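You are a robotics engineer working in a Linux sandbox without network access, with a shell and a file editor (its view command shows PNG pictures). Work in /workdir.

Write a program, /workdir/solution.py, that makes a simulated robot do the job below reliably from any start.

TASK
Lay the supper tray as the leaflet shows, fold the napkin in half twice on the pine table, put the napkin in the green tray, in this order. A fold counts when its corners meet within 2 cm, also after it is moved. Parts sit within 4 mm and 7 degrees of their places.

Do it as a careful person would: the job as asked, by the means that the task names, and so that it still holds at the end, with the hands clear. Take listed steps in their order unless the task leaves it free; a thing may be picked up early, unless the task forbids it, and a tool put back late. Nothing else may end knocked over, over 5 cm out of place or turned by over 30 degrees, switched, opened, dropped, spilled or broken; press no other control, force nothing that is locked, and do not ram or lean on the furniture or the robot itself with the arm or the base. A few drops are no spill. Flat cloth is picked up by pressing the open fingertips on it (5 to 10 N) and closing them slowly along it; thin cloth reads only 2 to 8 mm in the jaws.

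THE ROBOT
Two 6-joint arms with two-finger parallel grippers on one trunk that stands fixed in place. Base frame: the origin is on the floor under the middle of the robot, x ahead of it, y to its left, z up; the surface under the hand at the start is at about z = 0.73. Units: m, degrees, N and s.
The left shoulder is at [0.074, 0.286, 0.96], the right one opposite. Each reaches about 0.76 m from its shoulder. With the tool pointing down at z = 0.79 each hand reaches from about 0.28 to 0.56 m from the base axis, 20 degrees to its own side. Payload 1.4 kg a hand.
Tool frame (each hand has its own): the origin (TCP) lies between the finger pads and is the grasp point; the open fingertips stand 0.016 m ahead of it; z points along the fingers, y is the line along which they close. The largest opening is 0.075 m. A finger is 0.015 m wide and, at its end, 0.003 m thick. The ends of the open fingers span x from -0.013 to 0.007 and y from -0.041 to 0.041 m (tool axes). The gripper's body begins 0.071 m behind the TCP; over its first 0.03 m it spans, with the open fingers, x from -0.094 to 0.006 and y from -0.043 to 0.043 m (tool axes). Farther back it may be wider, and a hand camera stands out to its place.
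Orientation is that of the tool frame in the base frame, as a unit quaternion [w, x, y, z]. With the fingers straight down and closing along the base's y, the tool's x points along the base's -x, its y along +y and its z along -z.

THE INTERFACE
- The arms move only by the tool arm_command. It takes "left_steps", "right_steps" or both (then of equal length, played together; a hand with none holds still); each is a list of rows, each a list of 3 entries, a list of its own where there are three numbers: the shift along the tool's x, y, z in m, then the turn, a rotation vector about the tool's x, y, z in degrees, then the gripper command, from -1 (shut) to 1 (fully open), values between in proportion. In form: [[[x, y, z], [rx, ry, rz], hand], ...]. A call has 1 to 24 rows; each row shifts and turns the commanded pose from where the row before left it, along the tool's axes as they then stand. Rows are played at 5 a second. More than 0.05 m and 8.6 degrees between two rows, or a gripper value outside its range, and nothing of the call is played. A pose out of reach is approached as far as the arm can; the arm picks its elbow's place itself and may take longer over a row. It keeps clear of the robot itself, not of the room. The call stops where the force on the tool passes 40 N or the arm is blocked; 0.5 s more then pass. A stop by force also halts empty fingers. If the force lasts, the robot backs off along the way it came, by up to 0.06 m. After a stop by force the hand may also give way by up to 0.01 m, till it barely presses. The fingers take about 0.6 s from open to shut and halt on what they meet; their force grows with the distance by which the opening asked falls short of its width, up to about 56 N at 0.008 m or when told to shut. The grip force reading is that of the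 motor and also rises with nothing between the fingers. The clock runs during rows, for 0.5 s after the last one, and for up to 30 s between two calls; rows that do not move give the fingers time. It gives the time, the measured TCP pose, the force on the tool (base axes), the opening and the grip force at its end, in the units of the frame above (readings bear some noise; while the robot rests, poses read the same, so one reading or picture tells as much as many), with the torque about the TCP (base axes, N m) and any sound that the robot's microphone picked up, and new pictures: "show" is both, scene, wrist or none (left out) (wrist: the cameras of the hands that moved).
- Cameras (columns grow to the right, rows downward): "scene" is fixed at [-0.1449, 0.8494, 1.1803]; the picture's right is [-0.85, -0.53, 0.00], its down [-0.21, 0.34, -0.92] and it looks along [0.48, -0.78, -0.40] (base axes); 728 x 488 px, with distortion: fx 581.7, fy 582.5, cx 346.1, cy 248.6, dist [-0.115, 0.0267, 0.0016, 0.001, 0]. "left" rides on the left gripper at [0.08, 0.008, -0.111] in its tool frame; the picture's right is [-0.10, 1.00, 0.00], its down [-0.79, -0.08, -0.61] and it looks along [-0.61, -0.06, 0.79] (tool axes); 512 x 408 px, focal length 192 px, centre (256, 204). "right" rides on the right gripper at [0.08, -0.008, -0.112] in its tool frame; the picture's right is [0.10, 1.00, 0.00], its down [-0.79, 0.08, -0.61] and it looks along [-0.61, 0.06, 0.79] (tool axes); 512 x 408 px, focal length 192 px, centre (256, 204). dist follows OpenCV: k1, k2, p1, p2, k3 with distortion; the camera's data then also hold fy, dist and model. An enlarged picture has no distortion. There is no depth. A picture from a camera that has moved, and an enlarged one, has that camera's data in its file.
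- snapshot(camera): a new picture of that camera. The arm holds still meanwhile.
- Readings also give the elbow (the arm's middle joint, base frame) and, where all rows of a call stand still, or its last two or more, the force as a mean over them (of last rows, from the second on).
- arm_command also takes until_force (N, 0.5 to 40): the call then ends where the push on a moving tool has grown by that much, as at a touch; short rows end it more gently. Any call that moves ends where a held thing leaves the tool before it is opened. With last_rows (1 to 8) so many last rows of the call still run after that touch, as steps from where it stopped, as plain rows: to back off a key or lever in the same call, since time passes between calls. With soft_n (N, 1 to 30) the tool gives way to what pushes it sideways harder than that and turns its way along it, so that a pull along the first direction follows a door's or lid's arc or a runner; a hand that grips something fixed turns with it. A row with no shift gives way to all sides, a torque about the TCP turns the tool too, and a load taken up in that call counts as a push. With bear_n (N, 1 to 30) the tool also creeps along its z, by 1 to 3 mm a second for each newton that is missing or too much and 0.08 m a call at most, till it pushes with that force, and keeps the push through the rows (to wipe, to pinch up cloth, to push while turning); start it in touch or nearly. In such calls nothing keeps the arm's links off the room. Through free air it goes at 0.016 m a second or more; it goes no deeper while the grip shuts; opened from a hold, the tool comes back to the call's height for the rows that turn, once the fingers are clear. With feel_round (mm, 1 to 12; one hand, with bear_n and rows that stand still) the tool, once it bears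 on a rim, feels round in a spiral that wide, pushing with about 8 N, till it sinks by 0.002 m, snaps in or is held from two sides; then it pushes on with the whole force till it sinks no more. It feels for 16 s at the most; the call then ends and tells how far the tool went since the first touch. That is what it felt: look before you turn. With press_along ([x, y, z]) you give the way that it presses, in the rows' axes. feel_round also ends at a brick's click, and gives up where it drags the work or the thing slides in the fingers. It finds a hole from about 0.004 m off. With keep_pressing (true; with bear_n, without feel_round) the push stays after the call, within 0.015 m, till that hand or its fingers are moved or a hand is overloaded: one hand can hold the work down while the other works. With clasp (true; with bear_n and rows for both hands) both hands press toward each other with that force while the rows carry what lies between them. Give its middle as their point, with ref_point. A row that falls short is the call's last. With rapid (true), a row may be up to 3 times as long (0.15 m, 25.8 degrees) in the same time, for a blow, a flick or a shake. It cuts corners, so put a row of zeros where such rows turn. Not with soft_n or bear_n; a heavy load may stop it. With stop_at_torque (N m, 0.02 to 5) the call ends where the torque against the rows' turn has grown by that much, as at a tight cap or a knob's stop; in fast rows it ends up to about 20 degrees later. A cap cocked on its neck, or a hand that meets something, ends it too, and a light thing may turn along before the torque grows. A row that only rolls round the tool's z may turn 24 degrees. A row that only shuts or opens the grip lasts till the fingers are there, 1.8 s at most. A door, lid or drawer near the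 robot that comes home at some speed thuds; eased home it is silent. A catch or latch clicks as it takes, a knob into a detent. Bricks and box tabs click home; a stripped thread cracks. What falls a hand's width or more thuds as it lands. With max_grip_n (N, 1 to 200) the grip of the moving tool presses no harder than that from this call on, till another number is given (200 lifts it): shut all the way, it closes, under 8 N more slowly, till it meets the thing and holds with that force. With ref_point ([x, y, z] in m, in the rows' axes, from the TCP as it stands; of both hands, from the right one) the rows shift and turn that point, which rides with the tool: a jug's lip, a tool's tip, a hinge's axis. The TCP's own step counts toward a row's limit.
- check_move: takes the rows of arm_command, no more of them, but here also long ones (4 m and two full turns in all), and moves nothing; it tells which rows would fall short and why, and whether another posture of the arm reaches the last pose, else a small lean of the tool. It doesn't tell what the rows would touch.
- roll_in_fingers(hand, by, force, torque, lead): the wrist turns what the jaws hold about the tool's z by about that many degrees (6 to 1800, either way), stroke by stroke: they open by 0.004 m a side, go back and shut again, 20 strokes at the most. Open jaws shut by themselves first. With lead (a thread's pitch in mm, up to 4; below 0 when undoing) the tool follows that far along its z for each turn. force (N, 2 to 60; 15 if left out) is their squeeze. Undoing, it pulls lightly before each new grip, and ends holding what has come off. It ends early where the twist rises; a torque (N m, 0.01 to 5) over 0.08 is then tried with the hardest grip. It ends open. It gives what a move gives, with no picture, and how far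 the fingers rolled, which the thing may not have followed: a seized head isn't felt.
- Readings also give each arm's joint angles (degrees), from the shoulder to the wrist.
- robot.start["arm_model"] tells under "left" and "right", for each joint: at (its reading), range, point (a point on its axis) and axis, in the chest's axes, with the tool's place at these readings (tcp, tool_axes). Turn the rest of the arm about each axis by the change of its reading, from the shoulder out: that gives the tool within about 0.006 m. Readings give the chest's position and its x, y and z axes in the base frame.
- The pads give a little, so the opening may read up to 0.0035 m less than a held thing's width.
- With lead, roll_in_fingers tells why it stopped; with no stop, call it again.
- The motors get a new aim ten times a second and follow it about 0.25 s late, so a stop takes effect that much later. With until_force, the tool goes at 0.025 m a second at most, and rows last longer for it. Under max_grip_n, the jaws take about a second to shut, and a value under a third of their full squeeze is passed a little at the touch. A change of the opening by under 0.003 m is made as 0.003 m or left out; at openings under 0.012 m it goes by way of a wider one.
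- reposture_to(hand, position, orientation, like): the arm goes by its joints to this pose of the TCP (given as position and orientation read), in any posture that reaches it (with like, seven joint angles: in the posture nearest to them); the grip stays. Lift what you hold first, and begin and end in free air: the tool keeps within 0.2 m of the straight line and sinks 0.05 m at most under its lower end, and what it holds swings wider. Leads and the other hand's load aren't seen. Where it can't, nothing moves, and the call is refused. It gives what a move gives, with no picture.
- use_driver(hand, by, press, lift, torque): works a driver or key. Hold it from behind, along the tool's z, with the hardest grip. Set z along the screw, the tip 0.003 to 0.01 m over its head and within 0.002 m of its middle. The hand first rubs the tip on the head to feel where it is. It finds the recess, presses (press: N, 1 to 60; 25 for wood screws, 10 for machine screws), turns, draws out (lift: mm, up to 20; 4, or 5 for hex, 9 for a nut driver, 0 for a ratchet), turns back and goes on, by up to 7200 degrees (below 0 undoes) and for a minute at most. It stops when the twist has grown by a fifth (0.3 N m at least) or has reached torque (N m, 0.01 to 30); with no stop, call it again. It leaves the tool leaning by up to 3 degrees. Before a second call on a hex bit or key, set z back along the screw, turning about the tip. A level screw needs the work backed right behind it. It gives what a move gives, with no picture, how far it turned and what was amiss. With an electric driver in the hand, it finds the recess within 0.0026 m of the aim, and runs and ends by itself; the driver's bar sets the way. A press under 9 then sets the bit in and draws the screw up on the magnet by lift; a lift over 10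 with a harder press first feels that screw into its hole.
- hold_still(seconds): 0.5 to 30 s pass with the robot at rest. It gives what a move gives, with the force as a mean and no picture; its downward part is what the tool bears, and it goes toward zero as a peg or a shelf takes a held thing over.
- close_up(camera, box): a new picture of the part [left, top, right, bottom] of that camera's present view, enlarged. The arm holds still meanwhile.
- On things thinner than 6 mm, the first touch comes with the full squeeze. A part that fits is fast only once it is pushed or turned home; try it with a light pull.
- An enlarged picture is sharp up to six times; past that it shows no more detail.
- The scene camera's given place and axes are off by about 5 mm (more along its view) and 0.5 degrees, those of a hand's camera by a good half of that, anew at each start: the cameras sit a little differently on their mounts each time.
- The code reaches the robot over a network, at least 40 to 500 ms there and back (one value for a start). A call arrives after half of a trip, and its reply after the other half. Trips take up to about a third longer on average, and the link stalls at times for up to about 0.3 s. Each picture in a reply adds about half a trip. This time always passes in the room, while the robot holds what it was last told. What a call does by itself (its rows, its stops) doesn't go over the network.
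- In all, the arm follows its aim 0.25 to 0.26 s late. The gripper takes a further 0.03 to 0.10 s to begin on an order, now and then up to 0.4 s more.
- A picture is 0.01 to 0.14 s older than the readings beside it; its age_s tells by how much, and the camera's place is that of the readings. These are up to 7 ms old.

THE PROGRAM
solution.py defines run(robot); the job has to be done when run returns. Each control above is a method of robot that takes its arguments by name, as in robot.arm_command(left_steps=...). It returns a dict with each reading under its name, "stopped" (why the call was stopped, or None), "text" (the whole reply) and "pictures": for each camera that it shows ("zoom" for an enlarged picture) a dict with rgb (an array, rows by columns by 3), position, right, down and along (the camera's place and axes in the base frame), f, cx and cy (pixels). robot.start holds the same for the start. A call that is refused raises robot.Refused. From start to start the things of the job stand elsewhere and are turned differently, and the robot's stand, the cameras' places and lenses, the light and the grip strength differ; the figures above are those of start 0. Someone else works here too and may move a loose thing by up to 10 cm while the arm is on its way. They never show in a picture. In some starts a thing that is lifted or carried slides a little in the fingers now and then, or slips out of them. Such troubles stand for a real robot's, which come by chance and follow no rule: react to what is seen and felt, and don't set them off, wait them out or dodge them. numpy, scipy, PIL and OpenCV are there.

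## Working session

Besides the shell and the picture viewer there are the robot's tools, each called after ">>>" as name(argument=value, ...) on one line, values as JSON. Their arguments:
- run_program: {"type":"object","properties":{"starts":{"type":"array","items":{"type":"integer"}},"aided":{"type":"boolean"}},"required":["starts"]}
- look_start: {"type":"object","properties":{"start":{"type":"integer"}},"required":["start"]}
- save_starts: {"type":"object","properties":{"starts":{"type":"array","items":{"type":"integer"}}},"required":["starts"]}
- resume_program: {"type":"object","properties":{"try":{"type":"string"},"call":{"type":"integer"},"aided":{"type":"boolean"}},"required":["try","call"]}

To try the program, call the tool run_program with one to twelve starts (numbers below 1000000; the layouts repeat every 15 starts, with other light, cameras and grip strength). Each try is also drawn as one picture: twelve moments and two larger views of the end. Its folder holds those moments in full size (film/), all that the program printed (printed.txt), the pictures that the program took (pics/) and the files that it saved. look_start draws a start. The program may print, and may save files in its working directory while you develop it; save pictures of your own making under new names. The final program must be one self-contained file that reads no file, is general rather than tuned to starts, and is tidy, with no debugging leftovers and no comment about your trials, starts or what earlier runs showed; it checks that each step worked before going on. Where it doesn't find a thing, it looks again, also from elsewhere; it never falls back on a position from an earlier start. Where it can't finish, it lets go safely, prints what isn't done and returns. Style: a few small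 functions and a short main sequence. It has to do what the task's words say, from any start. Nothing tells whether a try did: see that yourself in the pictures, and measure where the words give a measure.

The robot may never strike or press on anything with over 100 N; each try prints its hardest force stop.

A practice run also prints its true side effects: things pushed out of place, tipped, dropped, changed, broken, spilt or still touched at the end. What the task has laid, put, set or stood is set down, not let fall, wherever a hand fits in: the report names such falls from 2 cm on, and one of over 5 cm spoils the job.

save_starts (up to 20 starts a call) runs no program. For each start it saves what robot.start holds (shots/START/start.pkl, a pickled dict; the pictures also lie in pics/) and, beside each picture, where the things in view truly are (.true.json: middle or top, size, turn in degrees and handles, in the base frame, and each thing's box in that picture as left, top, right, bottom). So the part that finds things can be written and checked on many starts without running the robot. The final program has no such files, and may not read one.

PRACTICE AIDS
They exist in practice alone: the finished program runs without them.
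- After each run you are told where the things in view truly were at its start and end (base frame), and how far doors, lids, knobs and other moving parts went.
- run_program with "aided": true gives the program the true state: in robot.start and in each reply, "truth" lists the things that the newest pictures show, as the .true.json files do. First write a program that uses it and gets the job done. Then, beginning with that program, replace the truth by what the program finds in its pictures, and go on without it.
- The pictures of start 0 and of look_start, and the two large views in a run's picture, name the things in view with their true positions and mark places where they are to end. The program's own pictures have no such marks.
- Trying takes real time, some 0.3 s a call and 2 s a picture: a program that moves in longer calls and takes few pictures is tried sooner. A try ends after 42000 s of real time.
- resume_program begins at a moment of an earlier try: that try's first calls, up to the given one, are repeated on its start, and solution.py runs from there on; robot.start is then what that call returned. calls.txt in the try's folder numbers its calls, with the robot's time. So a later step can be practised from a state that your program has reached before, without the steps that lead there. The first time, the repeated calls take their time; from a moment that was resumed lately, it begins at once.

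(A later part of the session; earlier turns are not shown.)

View /workdir/dev/m1.jpg

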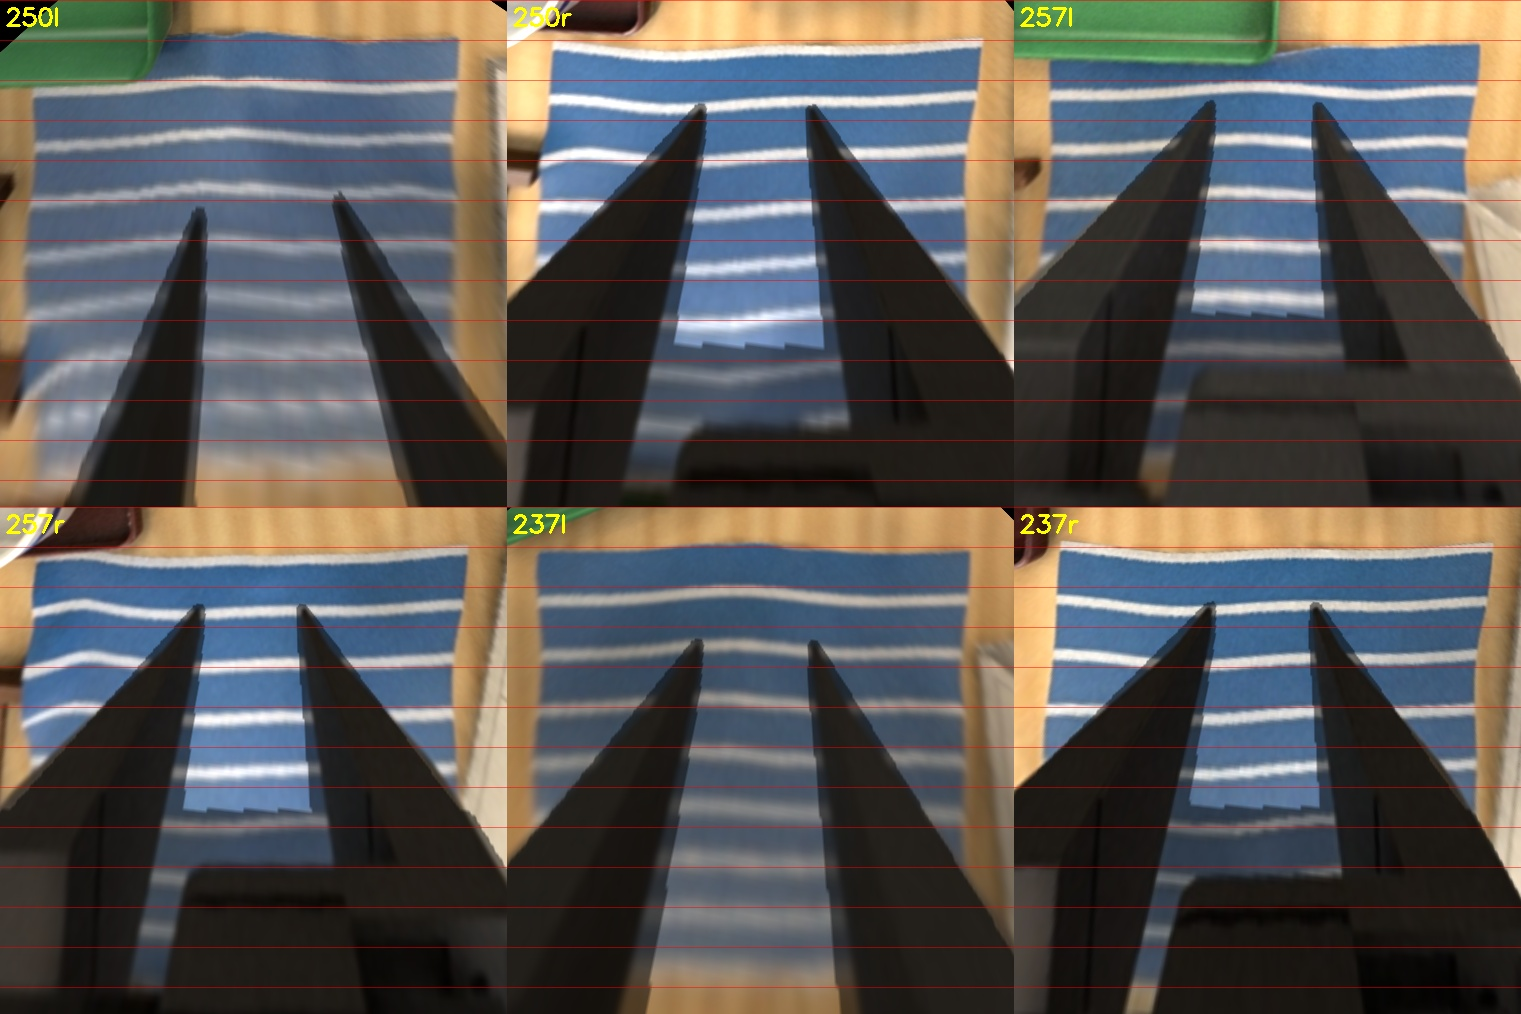

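```bash
cd /workdir; wc -l src/*.py; cat src/h_touch.py src/i_napkin.py
```

```text
  190 src/a_base.py
  143 src/b_models.py
  299 src/c_seeing.py
   98 src/d_moving.py
  107 src/e_survey.py
  189 src/f_finding.py
  166 src/g_laying.py
  112 src/h_touch.py
  161 src/i_napkin.py
  284 src/j_folding.py
   66 src/k_main.py
 1815 total
# ---------------------------------------------------------------- touching the cloth

STIFFNESS = np.array([80, 80, 80, 11, 10, 10])    # of the joints, in N m for each radian


def tip(arm):
    return apply(arm.tool(), (0, 0, TIP))


def bearing(arm, target, force, torque=0.0):
    """The command under which the fingertips, held up at this pose, press straight down with that force."""
    joints = arm.joints_for(target)[0]
    jacobian = arm.chain.forward(joints + arm.estimate.get(arm.hand)[:6])[1]
    torques = jacobian.T @ np.r_[-force * UP, torque + np.cross(TIP * target[:3, 2], -force * UP)]
    return arm.chain.forward(joints + torques / STIFFNESS)[0]


def stroke(plans, **options):
    """Lead each arm through its rows of (pose, opening, downward force)."""
    for arm, plan in plans.items():
        for target, _, _ in plan:
            arm.check_reach(target)
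    for arm, plan in plans.items():
        arm.load = max(arm.load, *(force for _, _, force in plan))
    reply = play({arm: [(bearing(arm, target, force), opening) for target, opening, force in plan]
                  for arm, plan in plans.items()}, **options)
    if reply["stopped"]:
        raise Failed(f"a stroke was stopped: {reply['stopped']}")
    for arm, plan in plans.items():
        arm.load = plan[-1][2]
    return reply


def feel_height(arm, height):
    """Take in that the fingertips rest this high above the table."""
    def residuals(mean):
        return (apply(arm.tool(mean=mean), (0, 0, TIP))[2:] - TABLE - height) / 0.0006
    arm.estimate.update(residuals, [arm.hand, arm.slack], 12)


def ease_of(arm, target, opening):
    """1 where the joints and the hand's body have room to spare at this pose, 0 or less where they have none."""
    hand = hand_points(opening)
    body = apply(target, hand[hand[:, 2] < -0.03])
    gap = min(clearance(arm.estimate, body), box_gaps(arm.estimate, body, BOXES).min(), body[:, 2].min() - TABLE)
    return min(arm.room(target) / 22, gap / 0.01, 1)


def easiest(arm, choices, opening):
    """Of these choices of fingertip points and tool axes, the first that is reached about as easily as any."""
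    merits = []
    for points, axes in choices:
        merits.append(min(ease_of(arm, tips_at(point, axes), opening) for point in points))
        if merits[-1] == 1:
            break
    TRACE("reaching", arm.hand, i := int(np.argmax(np.array(merits) >= 0.75 * max(merits))), round(merits[i], 2))  # DEV
    if max(merits) < 0.1:
        raise Failed("the napkin is out of reach")
    return next(choice for choice, merit in zip(choices, merits) if merit >= 0.75 * max(merits))


def reaching(arm, points, choices, opening):
    """Which of these tool axes suit all the points."""
    return easiest(arm, [(points, axes) for axes in choices], opening)[1]


def hover(targets, opening):
    """Bring the hands above these poses; what each sees from there."""
    roomy = all(arm.room(shifted(target, 0.07 * UP)) > 0 for arm, target in targets.items())
    reply = move({arm: [shifted(target, height * UP) for height in [0.07] * roomy + [HOVER]]
                  for arm, target in targets.items()}, opening=opening, show="wrist")
    return {arm: look(arm, reply) for arm in targets}


def press(targets, force):
    """Set the fingertips down at these poses and let them bear on the table."""
    above = {arm: shifted(target, 0.022 * UP) for arm, target in targets.items()}
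    for _ in range(3):
        move({arm: [above[arm]] for arm in targets}, step=0.02, max_grip_n=200)
        TRACE("NOTE above", *[np.round(difference(above[arm], arm.tool())[:3] * 1e3) for arm in targets])  # DEV
        if max(np.linalg.norm(difference(arm.tool(), above[arm])[:3]) for arm in targets) < 0.009:
            break
    else:
        raise Failed("a hand does not follow its commands")
    stages = list(zip((0.012, 0.005, 0, 0, 0, 0), np.array([0, 0, 0, 1, 2, 3]) * force / 3))
    stroke({arm: [(shifted(target, height * UP), arm.asked, load) for height, load in stages]
            for arm, target in targets.items()})
    TRACE("drift", "press", targets)  # DEV


def ease_off(targets, *heights):
    """Take the load off the fingertips, which press at these poses, and raise them."""
    TRACE("drift", "ease", targets)  # DEV
    stroke({arm: [(target, arm.asked, arm.load / 2)]
            + [(shifted(target, height * UP), arm.asked, 0) for height in (0, *heights)]
            for arm, target in targets.items()})


def shut(arms, height, **options):
    """Shut the jaws on the gathered cloth, with the fingertips clear of the table so that they draw no more in."""
    if max(abs(tip(arm)[2] - TABLE - height) for arm in arms) > 0.0015:
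        steer({arm: shifted(arm.tool(), (TABLE + height - tip(arm)[2]) * UP) for arm in arms})
    reply = grip(arms, 0.0, 3, **options)
    TRACE("HELD", [round(a.opening * 1e3, 1) for a in arms], [float(round((tip(a)[2] - TABLE) * 1e3, 1)) for a in arms])  # DEV
    return reply


def check_held(arms):
    if min(arm.opening for arm in arms) < 0.0004:
        raise Failed("the napkin is not in the fingers")


# ---------------------------------------------------------------- spreading the napkin

# The napkin's corners in its own frame: far left, near left, near right, far right.
SQUARE = np.pad(rectangle(1, 1), ((0, 0), (0, 1)))


def cloth_points(masks, frame):
    """The points that the napkin covers, in a frame that lies on it or near it."""
    blue = ndimage.binary_opening(masks["cloth"])
    patches = ndimage.label(ndimage.binary_dilation(blue, iterations=5))[0]
    nearness = np.exp(-np.sum((GRID[blue] - frame[:2, 3]) ** 2, axis=1) / 0.25 ** 2) * (masks["blue"][blue] + 0.25)
    if nearness.sum() < 100:
        raise Failed("the napkin is not in sight")
    weights = np.bincount(patches[blue], nearness)
    blue &= (weights > 0.3 * weights.max())[patches]
    striped = ndimage.binary_dilation(blue, np.ones((1, 9))) & (masks["cloth"] | masks["white"])
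    return (GRID[striped] - frame[:2, 3]) @ frame[:2, :2]


def expect_napkin(arms, near):
    arms[0].estimate.reset("napkin", near, [0.1] * 3)


def find_napkin(arms):
    """The napkin's corners, and which of them lie clear of other things."""
    estimate, masks, corners = arms[0].estimate, overview(arms), []
    near = flat_pose(*estimate.get("napkin")[:2])
    near = near @ flat_pose(0, 0, 0, (cv2.minAreaRect(np.float32(cloth_points(masks, near)))[2] + 45) % 90 - 45)
    points = np.pad(cloth_points(masks, near), ((0, 0), (0, 1)))
    for way in SQUARE:
        around = points[np.linalg.norm(points - points[np.argmax(points @ way)], axis=1) < 0.025]
        corners.append(way * ((way * around).max(axis=0) + 0.0015))    # blur rounds the corner off
    corners = apply(near, corners)
    clear = box_gaps(estimate, corners + 0.01 * UP, ["green tray", "stand"]) > 0.003
    TRACE("corners", corners, clear)  # DEV
    return corners, clear


def frame_of(corners, model, weights=(1, 1, 1, 1)):
    """The level frame in which the model's corners come nearest to these."""
    middles = [np.average(points, axis=0, weights=weights) for points in (corners, model)]
    seen, own = ((points - middle) @ (1, 1j, 0) for points, middle in zip((corners, model), middles))
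    return flat_pose(*middles[0], np.angle(np.sum(weights * seen * own.conj()), deg=True)) @ pose(-middles[1])


def free_place(estimate, half, gaps, wish, strain):
    """The frame near the wish where a rectangle keeps these gaps with least strain; how much it beats the wish."""
    def cost(middles, yaw):
        total = 0.002 * np.sum((middles - wish[:2, 3]) ** 2, axis=1) + strain(middles, yaw)
        for name in gaps.keys() & estimate.slots.keys():
            other = estimate.where(name)
            axes = np.c_[flat_pose(0, 0, 0, yaw)[:2, :2], other[:2, :2]]
            apart = np.abs((middles - other[:2, 3]) @ axes) - np.abs(axes.T @ axes) @ np.r_[half, BOXES[name].half]
            total += np.maximum(gaps[name] - apart.max(axis=1), 0) ** 2 + 9 * np.minimum(apart.max(axis=1), 0) ** 2
        return np.sqrt(total.min()), *middles[total.argmin()], yaw

    nearby = GRID[np.abs(GRID - wish[:2, 3]).max(axis=2) < 0.15]
    least, x, y, yaw = min(cost(nearby, yaw) for yaw in range(-20, 26))
    return flat_pose(x, y, TABLE, yaw), cost(wish[None, :2, 3], yaw_of(wish[:3, 0]))[0] - least


def pull(ways):
    """Press each hand's fingertips on the cloth and draw it along one of that hand's ways, from begin to end."""
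    starts, shifts, force = {}, {}, 5
    for arm, own in ways.items():
        choices = [([begin, end, begin + HOVER * UP, end + HOVER * UP],
                    pointing(yaw_of(end - arm.chain.points[0]) + arm.side * aside, tilt))
                   for begin, end in own for aside in (0, 30) for tilt in (15, 5, 25, 35, 45)]
        (begin, end, *_), axes = easiest(arm, choices, 0.014)
        # The soft joints trail by some millimetres.
        starts[arm], shifts[arm] = tips_at(begin + CLOTH * UP, axes), end - begin + 0.007 * unit(end - begin)
    shares = np.linspace(0, 1, 3 + int(max(map(np.linalg.norm, shifts.values())) / 0.008))[1:]
    hover(starts, 0.014)
    press(starts, force)
    # Going ahead before going aside clears the tray's corner.
    stroke({arm: [(shifted(starts[arm], shift * share ** np.array([0.8, 1.5, 1])), arm.asked, force)
                  for share in shares] for arm, shift in shifts.items()})
    ease_off({arm: shifted(starts[arm], shift) for arm, shift in shifts.items()}, 0.008, 0.025, HOVER)


def stretch(arms, corners, place, pair):
    """Draw a left and a right corner of the napkin to where they belong when it lies flat in this place."""
    ways = {}
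    for arm, i in zip(arms, pair):
        shift = apply(place, SQUARE[i] * NAPKIN / 2) - corners[i]
        spots = [corners[i] - place[:3, :3] @ (SQUARE[i] * (inset, 0.028, 0)) for inset in (0.028, 0.05, 0.075, 0.11)]
        ways[arm] = [(spot, spot + share * shift) for share in (1, 0.6) for spot in spots]
    pull(ways)


def slide(arms, frame, place):
    """Draw the flat napkin from one place to the other."""
    ahead = (place - frame)[0, 3] > -0.005
    pull({arm: [(apply(frame, (x, y, 0)), apply(place, (x, y, 0)))
                for x in ((0.06, 0.09, 0.03, 0) if ahead else (-0.04, 0)) for y in sides]
          for arm, sides in zip(arms, ((0.09, 0.06), (-0.13,)))})


def free_corner(arm, corner):
    """Free a corner that is caught in the green tray's wall: pinch it, and lever the fingers against the rim."""
    foot, force = pose(corner, arm.estimate.where("green tray")[:3, :3]), 10

    def beside_wall(opening, lean=0.0):
        return foot @ finger_at(np.array([0.012, -0.016, CLOTH]), leaned(pointing(0, 10), -LEFT, lean), LEFT, opening)

    for lean in (0, -2.5, -5):    # leaning puts more of the load on the finger that gathers
        hover({arm: beside_wall(0.05, lean)}, 0.05)
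        press({arm: beside_wall(0.05, lean)}, force)
        stroke({arm: [(beside_wall(opening, lean), opening, force) for opening in np.linspace(0.05, 0.018, 8)[1:]]})
        grip([arm], 0.0)
        TRACE("NOTE corner", lean, arm.opening)  # DEV
        if holding(arm) or lean == -5:
            break
        ease_off({arm: beside_wall(0, lean)}, 0.008)
        move({arm: [shifted(beside_wall(0, lean), (0, -0.02, HOVER))]})
    TRACE("tips", arm)  # DEV
    for torque in (0.5, 0.7, 0.7, 0.7, 0.8, 1, 1.3, 1.6, 1.8, 2, 2):
        lean = -np.degrees(np.arcsin(arm.tool()[:3, 2] @ foot[:3, 1]))
        TRACE("NOTE lever", torque, round(lean, 1), arm.opening, np.round(apply(np.linalg.inv(foot), tip(arm)) * 1e3))  # DEV
        levering = bearing(arm, beside_wall(0, lean + 3), force, -torque * foot[:3, 0])
        if lean > 43 or play({arm: [(levering, 0.0)] * 2}, rapid=True)["stopped"]:
            break
        TRACE("caught")  # DEV
    arm.load = 0.0
    move({arm: [shifted(arm.tool(), (0, -0.006, 0.008))]})
    grip([arm], 0.016)
    move({arm: [shifted(beside_wall(0.07), HOVER * UP)]})
    TRACE("tips", arm)  # DEV
    TRACE("caught")  # DEV


def spread_napkin(arms, rucked=False):
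    """Draw the napkin flat and clear of the other things; its frame."""
    def strain(middles, yaw):
        return (0.0009 * yaw) ** 2 + 0.4 * np.maximum(middles[:, 0] - 0.552, 0) ** 2

    estimate, model, corners = arms[0].estimate, SQUARE * NAPKIN / 2, np.zeros((4, 3))
    gaps = {"green tray": 0.018, "tray": 0.002, "stand": 0.006, "leaflet": 0.012}
    margin = 0.003
    for pulls in range(10):
        before, (corners, clear) = corners, find_napkin(arms)
        frame = frame_of(corners, model, clear + 0.05)
        place, gain = free_place(estimate, model[0, :2], gaps, frame, strain)
        touching = box_gaps(estimate, corners, ["green tray"]) < margin
        caught = touching & (np.linalg.norm(corners - before, axis=1) < 0.006)
        slack, *pair = max((clear[i] * clear[j] * (np.linalg.norm(model[i] - model[j])
                                                   - np.linalg.norm(corners[i] - corners[j])), i, j)
                           for i, j in itertools.product((0, 1), (2, 3)))
        TRACE("NOTE spread", np.round(difference(frame, place)[[0, 1, 5]] * [1e3, 1e3, 57.3]), "gain", round(gain * 1e3), "slack", round(slack * 1e3), pair, "caught" * int(caught.any()))  # DEV
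        if caught.any():
            free_corner(arms[0], corners[caught][0])
            corners, margin = np.zeros((4, 3)), 0.009    # only the next pull tells whether it is free
        elif slack > 0.013 + 0.002 * pulls or (rucked and not pulls):
            stretch(arms, corners, place, pair)
        elif gain > 0.01 + 0.001 * pulls or touching.any():
            slide(arms, frame, place)
        else:
            return frame
    raise Failed("the napkin does not come to lie flat and free")
```

```bash
cd /workdir; cat src/j_folding.py src/k_main.py
```

```text
# ---------------------------------------------------------------- folding the napkin

def extent(values):
    if len(values) < 10:
        raise Failed("the napkin's edge is not in sight")
    return np.quantile(values, (0.002, 0.998))


def ends_of(view, frame, height=0.0):
    """Where the napkin begins and ends along this frame's y axis."""
    x, y = cloth_points(from_above(view, TABLE + height), frame).T
    TRACE("NOTE ends", np.round(extent(y[np.abs(x) < 0.02]) * 1e3))  # DEV
    return extent(y[np.abs(x) < 0.02])


def side_of(view, frame):
    """Of the napkin's side at this frame's origin: where it begins and ends along x, and where it lies along y."""
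    x, y = cloth_points(from_above(view), frame).T
    outward = y * view.arm.side
    near, far = extent(x[(outward < -0.02) & (outward > -0.06)])
    TRACE("side", view.arm.hand, round(near * 1e3), round(far * 1e3))  # DEV
    return near, far, view.arm.side * extent(outward[np.abs(x) < 0.03])[1]


def from_side(arm, frame, spot, opening):
    """The tool's pose at this spot when it faces the napkin's side as squarely as the arm's reach allows."""
    for yaw in (90, 83, 76):
        with contextlib.suppress(Failed):
            choices = [frame[:3, :3] @ pointing(-arm.side * yaw, tilt) for tilt in range(5, 41, 5)]
            return tips_at(spot, reaching(arm, [spot, spot + HOVER * UP], choices, opening))
    raise Failed("the napkin is out of reach")


def pinch_fold_line(arms, frame):
    """Pinch up a ridge across the napkin's middle, one hand at each side; the hands' axes."""
    wide, narrow, force, inset, ridge = 0.053, 0.022, 9, 0.016, 0.021
    sides = {arm: frame @ pose((0, arm.side * NAPKIN / 2, 0)) for arm in arms}
    targets = {arm: from_side(arm, frame, apply(sides[arm], (0, -arm.side * inset, CLOTH)), wide) for arm in arms}
    rucked = {}
    for arm, view in hover(targets, wide).items():
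        near, far, edge = side_of(view, sides[arm])
        if abs(edge) > 0.025 or abs(near + far) > 0.06:
            spread_napkin(arms, True)
            raise Failed("the napkin's side is not where it was seen")
        spot = apply(sides[arm], ((near + far) / 2 + 0.0015, edge - arm.side * inset, CLOTH))
        targets[arm] = from_side(arm, frame, spot, wide)
        if not -0.012 < far - near - NAPKIN < 0.016:
            rucked[arm] = targets[arm]
    if rucked:
        smooth(rucked)
        spread_napkin(arms, True)
        raise Failed("the napkin does not lie flat under the hands")
    press(targets, force)
    for arm in arms:
        feel_height(arm, CLOTH)
    rub(targets, narrow)
    TRACE("napkin", "gathered")  # DEV
    ease_off(targets, 0.005, 0.011)
    reply = shut(arms, 0.009, show="wrist")
    TRACE("napkin", "pinched")  # DEV
    beyond = [side_of(look(arm, reply), pose(tip(arm) + arm.side * inset * frame[:3, 1], frame[:3, :3]))[1]
              for arm in arms]
    if np.abs(NAPKIN / 2 - ridge - np.array(beyond)).max() > 0.008 or not all(0.0004 < a.opening < 0.004 for a in arms):
        smooth(targets)
        raise Failed("the fingers do not hold the napkin's middle line")
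    return {arm: frame[:3, :3].T @ targets[arm][:3, :3] for arm in arms}


def rub(targets, opening):
    """Slowly close or open the fingers while they press at these poses."""
    stroke({arm: [(target, width, arm.load) for width in np.linspace(arm.asked, opening, 7)[1:]]
            for arm, target in targets.items()})


def smooth(targets):
    """Draw a ridge flat by opening the fingers while they press on either side of it."""
    grip(list(targets), 0.032)
    press(targets, 9)
    rub(targets, WIDE)
    TRACE("napkin", "smoothed")  # DEV
    ease_off(targets, 0.01, 0.03, HOVER)


def place_for_strip(arm):
    """Where the napkin is to lie after its first fold: beyond the tray, its left end in easy reach of this arm."""
    def strain(middles, yaw):
        wrist = middles + (apply(flat_pose(0, 0, 0, yaw), (-0.085, 0.14, 0)) - arm.chain.points[0])[:2]
        too_far = np.maximum(np.linalg.norm(wrist, axis=1) - 0.455, 0)
        return (0.0004 * yaw) ** 2 + 0.015 * (middles[:, 1] - wish[1, 3]) ** 2 + 0.013 * too_far ** 2

    gaps = {"green tray": 0.05, "tray": 0.022, "stand": 0.025, "leaflet": 0.005}
    wish = flat_pose(arm.estimate.get("tray")[0] + 0.22, -0.125)
    return free_place(arm.estimate, (0.1, NAPKIN / 2), gaps, wish, strain)[0]


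def fold_across(arms):
    """The first fold: lift the napkin by its middle line and lay it down with both halves trailing."""
    estimate, frame, place = arms[0].estimate, spread_napkin(arms), place_for_strip(arms[1])
    TRACE("NOTE strip", np.round(place[:2, 3] - [estimate.get("tray")[0], 0], 3), round(yaw_of(place[:3, 0])))  # DEV
    axes = pinch_fold_line(arms, frame)
    half = np.linalg.norm(tip(arms[0]) - tip(arms[1])) / 2 + 0.001
    hem = apply(place, np.linspace((0.1, -half, 0.005), (0.1, half, 0.005), 9))
    run = np.clip(min(box_gaps(estimate, hem + 0.05 * UP, ["leaflet"]).min() - 0.045,
                      0.66 - np.linalg.norm((hem[0] - arms[1].chain.points[0])[:2])), 0, 0.04)
    TRACE("NOTE strip", "run", round(run * 1e3))  # DEV

    def station(arm, base, x, height, lean):
        point = apply(base, (x, arm.side * half, height))
        leans = sorted(range(0, 61, 5), key=lambda other: abs(other - lean))
        return tips_at(point, reaching(arm, [point], [base[:3, :3] @ leaned(axes[arm], AHEAD, a) for a in leans], 0))

    move({arm: [shifted(arm.tool(), 0.04 * UP), station(arm, frame, 0, 0.175, 10),
                station(arm, place, 0.1 + run, 0.17, 40)] for arm in arms}, step=0.02)
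    check_held(arms)
    # On this arc the cloth stays taut, so its hems trail and can't buckle under.
    way = [(0.095 + run, 0.15, 40), (0.0, 0.128, 40), (-0.052, 0.085, 35), (-0.078, 0.035, 25), (-0.09, 0.012, 25)]
    move({arm: [station(arm, place, *stop) for stop in way] for arm in arms}, step=0.02)
    check_held(arms)
    move({arm: [shifted(arm.tool(), (-0.002, 0, 0.004))] for arm in arms}, opening=0.016)
    move({arm: [shifted(arm.tool(), by) for by in ((-0.006, 0, 0.025), (0, 0, 0.075))] for arm in arms}, step=0.015)
    expect_napkin(arms, place[:3, 3])


def scoop_end(arm, end):
    """Gather both layers at this frame's origin: one finger holds them down, the other sweeps in from the table."""
    wide, narrow, force, depth = 0.052, 0.022, 6, 0.044
    axes = reaching(arm, [apply(end, (0, -0.02, height)) for height in (0, HOVER)],
                    [end[:3, :3] @ pointing(0, tilt) for tilt in range(20, 36, 2)], wide)

    def sweep(opening):
        rolled = leaned(axes, -end[:3, 1], np.degrees(step / opening))
        return finger_at(apply(end, (0, -depth, 2 * CLOTH)), rolled, -end[:3, 1], opening)

    # A thin hold means that the cloth slid away under the inner finger, so that finger is then set lower.
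    for step, thinnest in ((0.002, 0.00205), (0.001, 0.0018), (0.0014, 0.0014)):
        end = end @ pose(ends_of(hover({arm: sweep(wide)}, wide)[arm], end)[1] * LEFT)
        press({arm: sweep(wide)}, force)
        feel_height(arm, CLOTH)
        TRACE("tips", arm)  # DEV
        stroke({arm: [(sweep(opening), opening, force) for opening in np.linspace(wide, narrow, 8)[1:]]})
        ease_off({arm: advanced(arm.tool(), 0.3 * difference(arm.tool(), sweep(narrow)))}, 0.004, 0.008)
        TRACE("tips", arm)  # DEV
        shut([arm], 0.007)
        TRACE("tips", arm)  # DEV
        TRACE("picture0", arm)  # DEV
        TRACE("napkin", "scooped")  # DEV
        if thinnest < arm.opening < 0.004:
            return axes
        grip([arm], narrow, 2)
        move({arm: [shifted(arm.tool(), HOVER * UP)]}, step=0.012)
    raise Failed("the fingers do not hold the two layers neatly")


def find_folded(arms, shares, within):
    """The frame of the napkin, which should be folded to these shares of its depth and width."""
    corners, model = find_napkin(arms)[0], SQUARE * (*shares, 0) * NAPKIN / 2
    frame = frame_of(corners, model)
    if np.linalg.norm(corners - apply(frame, model), axis=1).max() > within:
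        raise Failed("the napkin's corners do not meet")
    return frame


def crease(arm, edge, spots, yaw, opening):
    """Press the fold at this frame's origin flat, with the fingertips at these spots."""
    def target(x, y):
        point = apply(edge, (x, y, 3 * CLOTH))
        choices = [edge[:3, :3] @ pointing(yaw, tilt) for tilt in (10, 15, 20, 25, 30, 35, 5)]
        return {arm: tips_at(point, reaching(arm, [point, point + HOVER * UP], choices, opening))}

    edge = edge @ pose(ends_of(hover(target(0, -0.02), opening)[arm], edge, 0.008)[1] * LEFT)
    for spot in spots:
        move({arm: [shifted(target(*spot)[arm], 0.04 * UP)]})
        press(target(*spot), 8)
        ease_off(target(*spot), 0.01, 0.025, 0.04)


def fold_along(arms):
    """The second fold: roll the strip's left end over to its right end, low above the cloth, and stroke it out."""
    left, right = arms
    strip = find_folded(arms, (0.48, 1), 0.02)
    TRACE("napkin", "FOLD1")  # DEV
    move({left: [lookout(0.3, 0.2, 1.02, -10, 15)]})
    # Left round, the first fold is a stiff tube that would wind up instead of bending over.
    crease(right, strip @ flat_pose(-0.24 * NAPKIN, 0.08, 0, 90), [(x, -0.012) for x in (-0.05, -0.03, 0.03, 0.05)], -90, 0.04)
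    TRACE("napkin", "pressed")  # DEV
    axes = scoop_end(right, strip @ pose((-0.005, NAPKIN / 2, 0)))
    end = strip @ pose((0.002, -NAPKIN / 2, 0))
    last = reaching(right, [apply(end, (0, y, 0.01)) for y in (-0.02, 0.04)],
                    [end[:3, :3] @ pointing(0, tilt) for tilt in (20, 25, 30, 15)], 0.016)

    def station(y, height):
        point, share = apply(end, (0, y, height)), np.interp(y, (0.12, 0.25), (1, 0))
        return tips_at(point, reaching(right, [point], [turn(share * turn_of(last @ axes.T)) @ axes], 0))

    way = [(0.279, 0.034), (0.244, 0.052), (0.14, 0.052), (0.08, 0.045)]
    for stops in (way, way[-1:], way[-1:]):
        reply = move({right: [station(*stop) for stop in stops]}, step=0.012, show="wrist")
        check_held([right])
        slid = ends_of(look(right, reply), end)[0]
        end = end @ pose(slid * LEFT)
        if slid > -0.012:
            break
    move({right: [station(0.0455, 0.045), station(0.0335, 0.018)]}, step=0.012)
    TRACE("napkin", "down")  # DEV
    move({right: [station(0.0315, 0.013)]}, step=0.006, opening=0.016)
    move({right: [station(-0.0225, 0.011), station(-0.0225, 0.05), station(0.02, 0.10)]}, step=0.012)
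    TRACE("scene", apply(end, (0, 0.08, 0)), 0.14)  # DEV
    expect_napkin(arms, apply(end, (0, NAPKIN / 4, 0)))


def take_by_fold(arm, edge):
    """Slide one finger under the fold at this frame's origin and shut the other on it; the hand's tilt."""
    wide, lift, outward = 0.04, 0.027, edge[:3, 1]
    axes = reaching(arm, [apply(edge, (0, y, z)) for y, z in ((-0.03, 0.02), (0, 0.02), (0, 0.02 + HOVER))],
                    [edge[:3, :3] @ leaned(pointing(0, tilt), -LEFT, lean)
                     for lean in (58, 52, 45) for tilt in np.arange(5, 41, 2.5)], wide)

    def below(y, height=0.002, opening=wide, flatter=0):
        return finger_at(apply(edge, (0, y, height)), leaned(axes, -outward, flatter), outward, opening)

    more = next((more for more in (8, 4) if ease_of(arm, below(-0.008, lift, 0, more), 0) > 0.7), 0)
    TRACE("NOTE more", more)  # DEV
    for depth in (0.019, 0.029, 0.036):    # a fold that has no overhang gets one when its foot is pushed in
        fold = ends_of(hover({arm: below(0.012)}, wide)[arm], edge, 0.008)[1]
        if abs(fold) > 0.03:
            raise Failed("the fold is not where it was seen")
        press({arm: below(fold + 0.01)}, 2.5)
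        felt = (arm.tool() - below(0))[2, 3]
        stroke({arm: [(below(fold + y, felt + 0.002), wide, 0.3) for y in np.linspace(0.01, -depth - 0.003, 6)]})
        TRACE("drift", "under", {arm: below(fold - depth, felt + 0.002)})  # DEV
        TRACE("tips", arm)  # DEV
        # The better the jaws are in line with the cloth, the less they roll its outer layer round the fold.
        rows = [(0.008, wide, more / 2)] + [(lift - 0.3 * width, width, more) for width in np.linspace(wide, 0, 7)]
        stroke({arm: [(below(fold - depth, felt + height, width, flatter), width, 0) for height, width, flatter in rows]})
        TRACE("tips", arm)  # DEV
        TRACE("HELD", round(arm.opening * 1e3, 1))  # DEV
        TRACE("napkin", "held")  # DEV
        if holding(arm):
            return np.degrees(np.arcsin(edge[:3, 0] @ axes[:, 2]))
    raise Failed("the fingers do not get hold of the fold")


def draw_into_tray(arm, tilt):
    """Draw the napkin over the green tray's rim, its open end trailing, and lay it down inside."""
    green = arm.estimate.where("green tray")

    def station(y, height, lean):
        for ahead, back, raised in itertools.product((0, 0.01, 0.025), range(0, 41, 8), (0, 12, 24)):
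            axes = green[:3, :3] @ leaned(pointing(0, tilt - back), -LEFT, lean - raised)
            target = tips_at(apply(green, (ahead, y, height)), axes)
            if ease_of(arm, target, 0.016) > 0.6 and allowed(arm, [shifted(target, -0.005 * AHEAD)], arm.asked):
                TRACE("station", ahead, back, raised)  # DEV
                return target
        raise Failed("the green tray is out of reach")

    move({arm: [shifted(arm.tool(), (0, 0.02, 0.03))]}, step=0.012)
    for stop in [(-0.17, 0.075, 42), (-0.07, 0.065, 42), (0, 0.055, 42), (0.066, 0.04, 30), (0.07, 0.025, 25)]:
        move({arm: [station(*stop)]}, step=0.016)
        check_held([arm])
    TRACE("scene", tip(arm) - (0, 0.06, 0.02), 0.17)  # DEV
    TRACE("napkin", "carried")  # DEV
    grip([arm], 0.016, 2)
    for stop in [(0.1, 0.07, 25), (0.08, 0.13, 12)]:
        move({arm: [station(*stop)]}, step=0.02)


def put_away(arms):
    """Crease the napkin's last fold, take it there and put it in the green tray."""
    left, right = arms
    edge = find_folded(arms, (0.48, 0.51), 0.027) @ pose(NAPKIN / 4 * LEFT)
    TRACE("napkin", "FOLD2")  # DEV
    crease(right, edge, [(x, -0.02) for x in (0.04, -0.04, 0)], 0, 0.014)    # so that it can't roll when it is gripped
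    TRACE("napkin", "creased")  # DEV
    move({right: [shifted(right.tool(), (-0.035, 0, 0.065)), lookout(0.33, -0.33, 0.95, 20, 5)]})
    TRACE("scene", edge[:3, 3], 0.12)  # DEV
    draw_into_tray(left, take_by_fold(left, edge))
    inside = np.abs(cloth_points(overview(arms), left.estimate.where("green tray"))).max(axis=1) < GREEN_HALF + 0.01
    TRACE("NOTE inside", round(inside.mean(), 3), len(inside))  # DEV
    TRACE("scene", left.estimate.get("green tray")[:3], 0.14)  # DEV
    TRACE("napkin", "TRAY")  # DEV
    if inside.mean() < 0.95:
        raise Failed("the napkin is not inside the green tray")


# ---------------------------------------------------------------- the job

def leave_cloth(arms):
    """Open the fingers and raise the hands that are near the table."""
    rows = {}
    for arm in arms:
        if tip(arm)[2] < CLEAR:
            arm.load, eased = 0.0, advanced(arm.aim, difference(arm.aim, arm.reading) / 2)
            rows[arm] = [(eased, arm.asked)] + [(shifted(arm.reading, height * UP), max(arm.asked, 0.02))
                                                for height in (0.003, 0.006, 0.02, 0.04, 0.06)]
    if rows:
        play(rows)


def attempt(step, arms):
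    """Do a step with the napkin, and try again if it fails."""
    for tries_left in reversed(range(6)):
        try:
            return step(arms)
        except Failed as trouble:
            leave_cloth(arms)
            if not tries_left:
                raise
            print(f"Trying again: {trouble}")


def lay_tray(arms):
    left, right = arms
    move({left: [lookout(0.33, 0.4, 0.93, 0)]})
    search(right, list(VESSELS))
    for name in VESSELS:
        lay(right, name, seen=True)
    travel(right, shifted(right.tool(), HOVER * UP), WIDE)
    expect_napkin(arms, sum(left.estimate.get(name)[:3] for name in TRAYS) / 2 + 0.12 * AHEAD)
    attempt(spread_napkin, arms)    # it may cover a chopstick
    move({left: [shifted(left.tool(), 0.05 * LEFT), lookout(0.33, 0.4, 0.93, 0)]})
    for name in STICKS:
        lay(right, name)
    for tries in range(6):
        square_sticks(right)
        wrong = misplaced(right, min(0.0034 + 0.0002 * tries, 0.004))
        TRACE("final", right)  # DEV
        if not wrong:
            return
        for name in wrong:
            if tries % 3 == 2 or not in_place(right.estimate, name, 0.0034, across=0.5):
                lay(right, name, seen=True)
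    raise Failed(f"the {wrong[0]} is not in its place")


def run(robot):
    estimate = Estimate()
    arms = [Arm(robot, hand, estimate) for hand in HANDS]
    TRACE("arms", arms)  # DEV
    undone = ["laying the tray", "the first fold", "the second fold", "putting the napkin in the green tray"]
    try:
        survey(arms)
        lay_tray(arms)
        for step in (fold_across, fold_along, put_away):
            undone.pop(0)
            attempt(step, arms)
    except (Failed, robot.Refused) as trouble:
        print(f"Not done: {', '.join(undone)} ({trouble})")
        for arm in arms:
            with contextlib.suppress(robot.Refused):
                let_go(arm)
```

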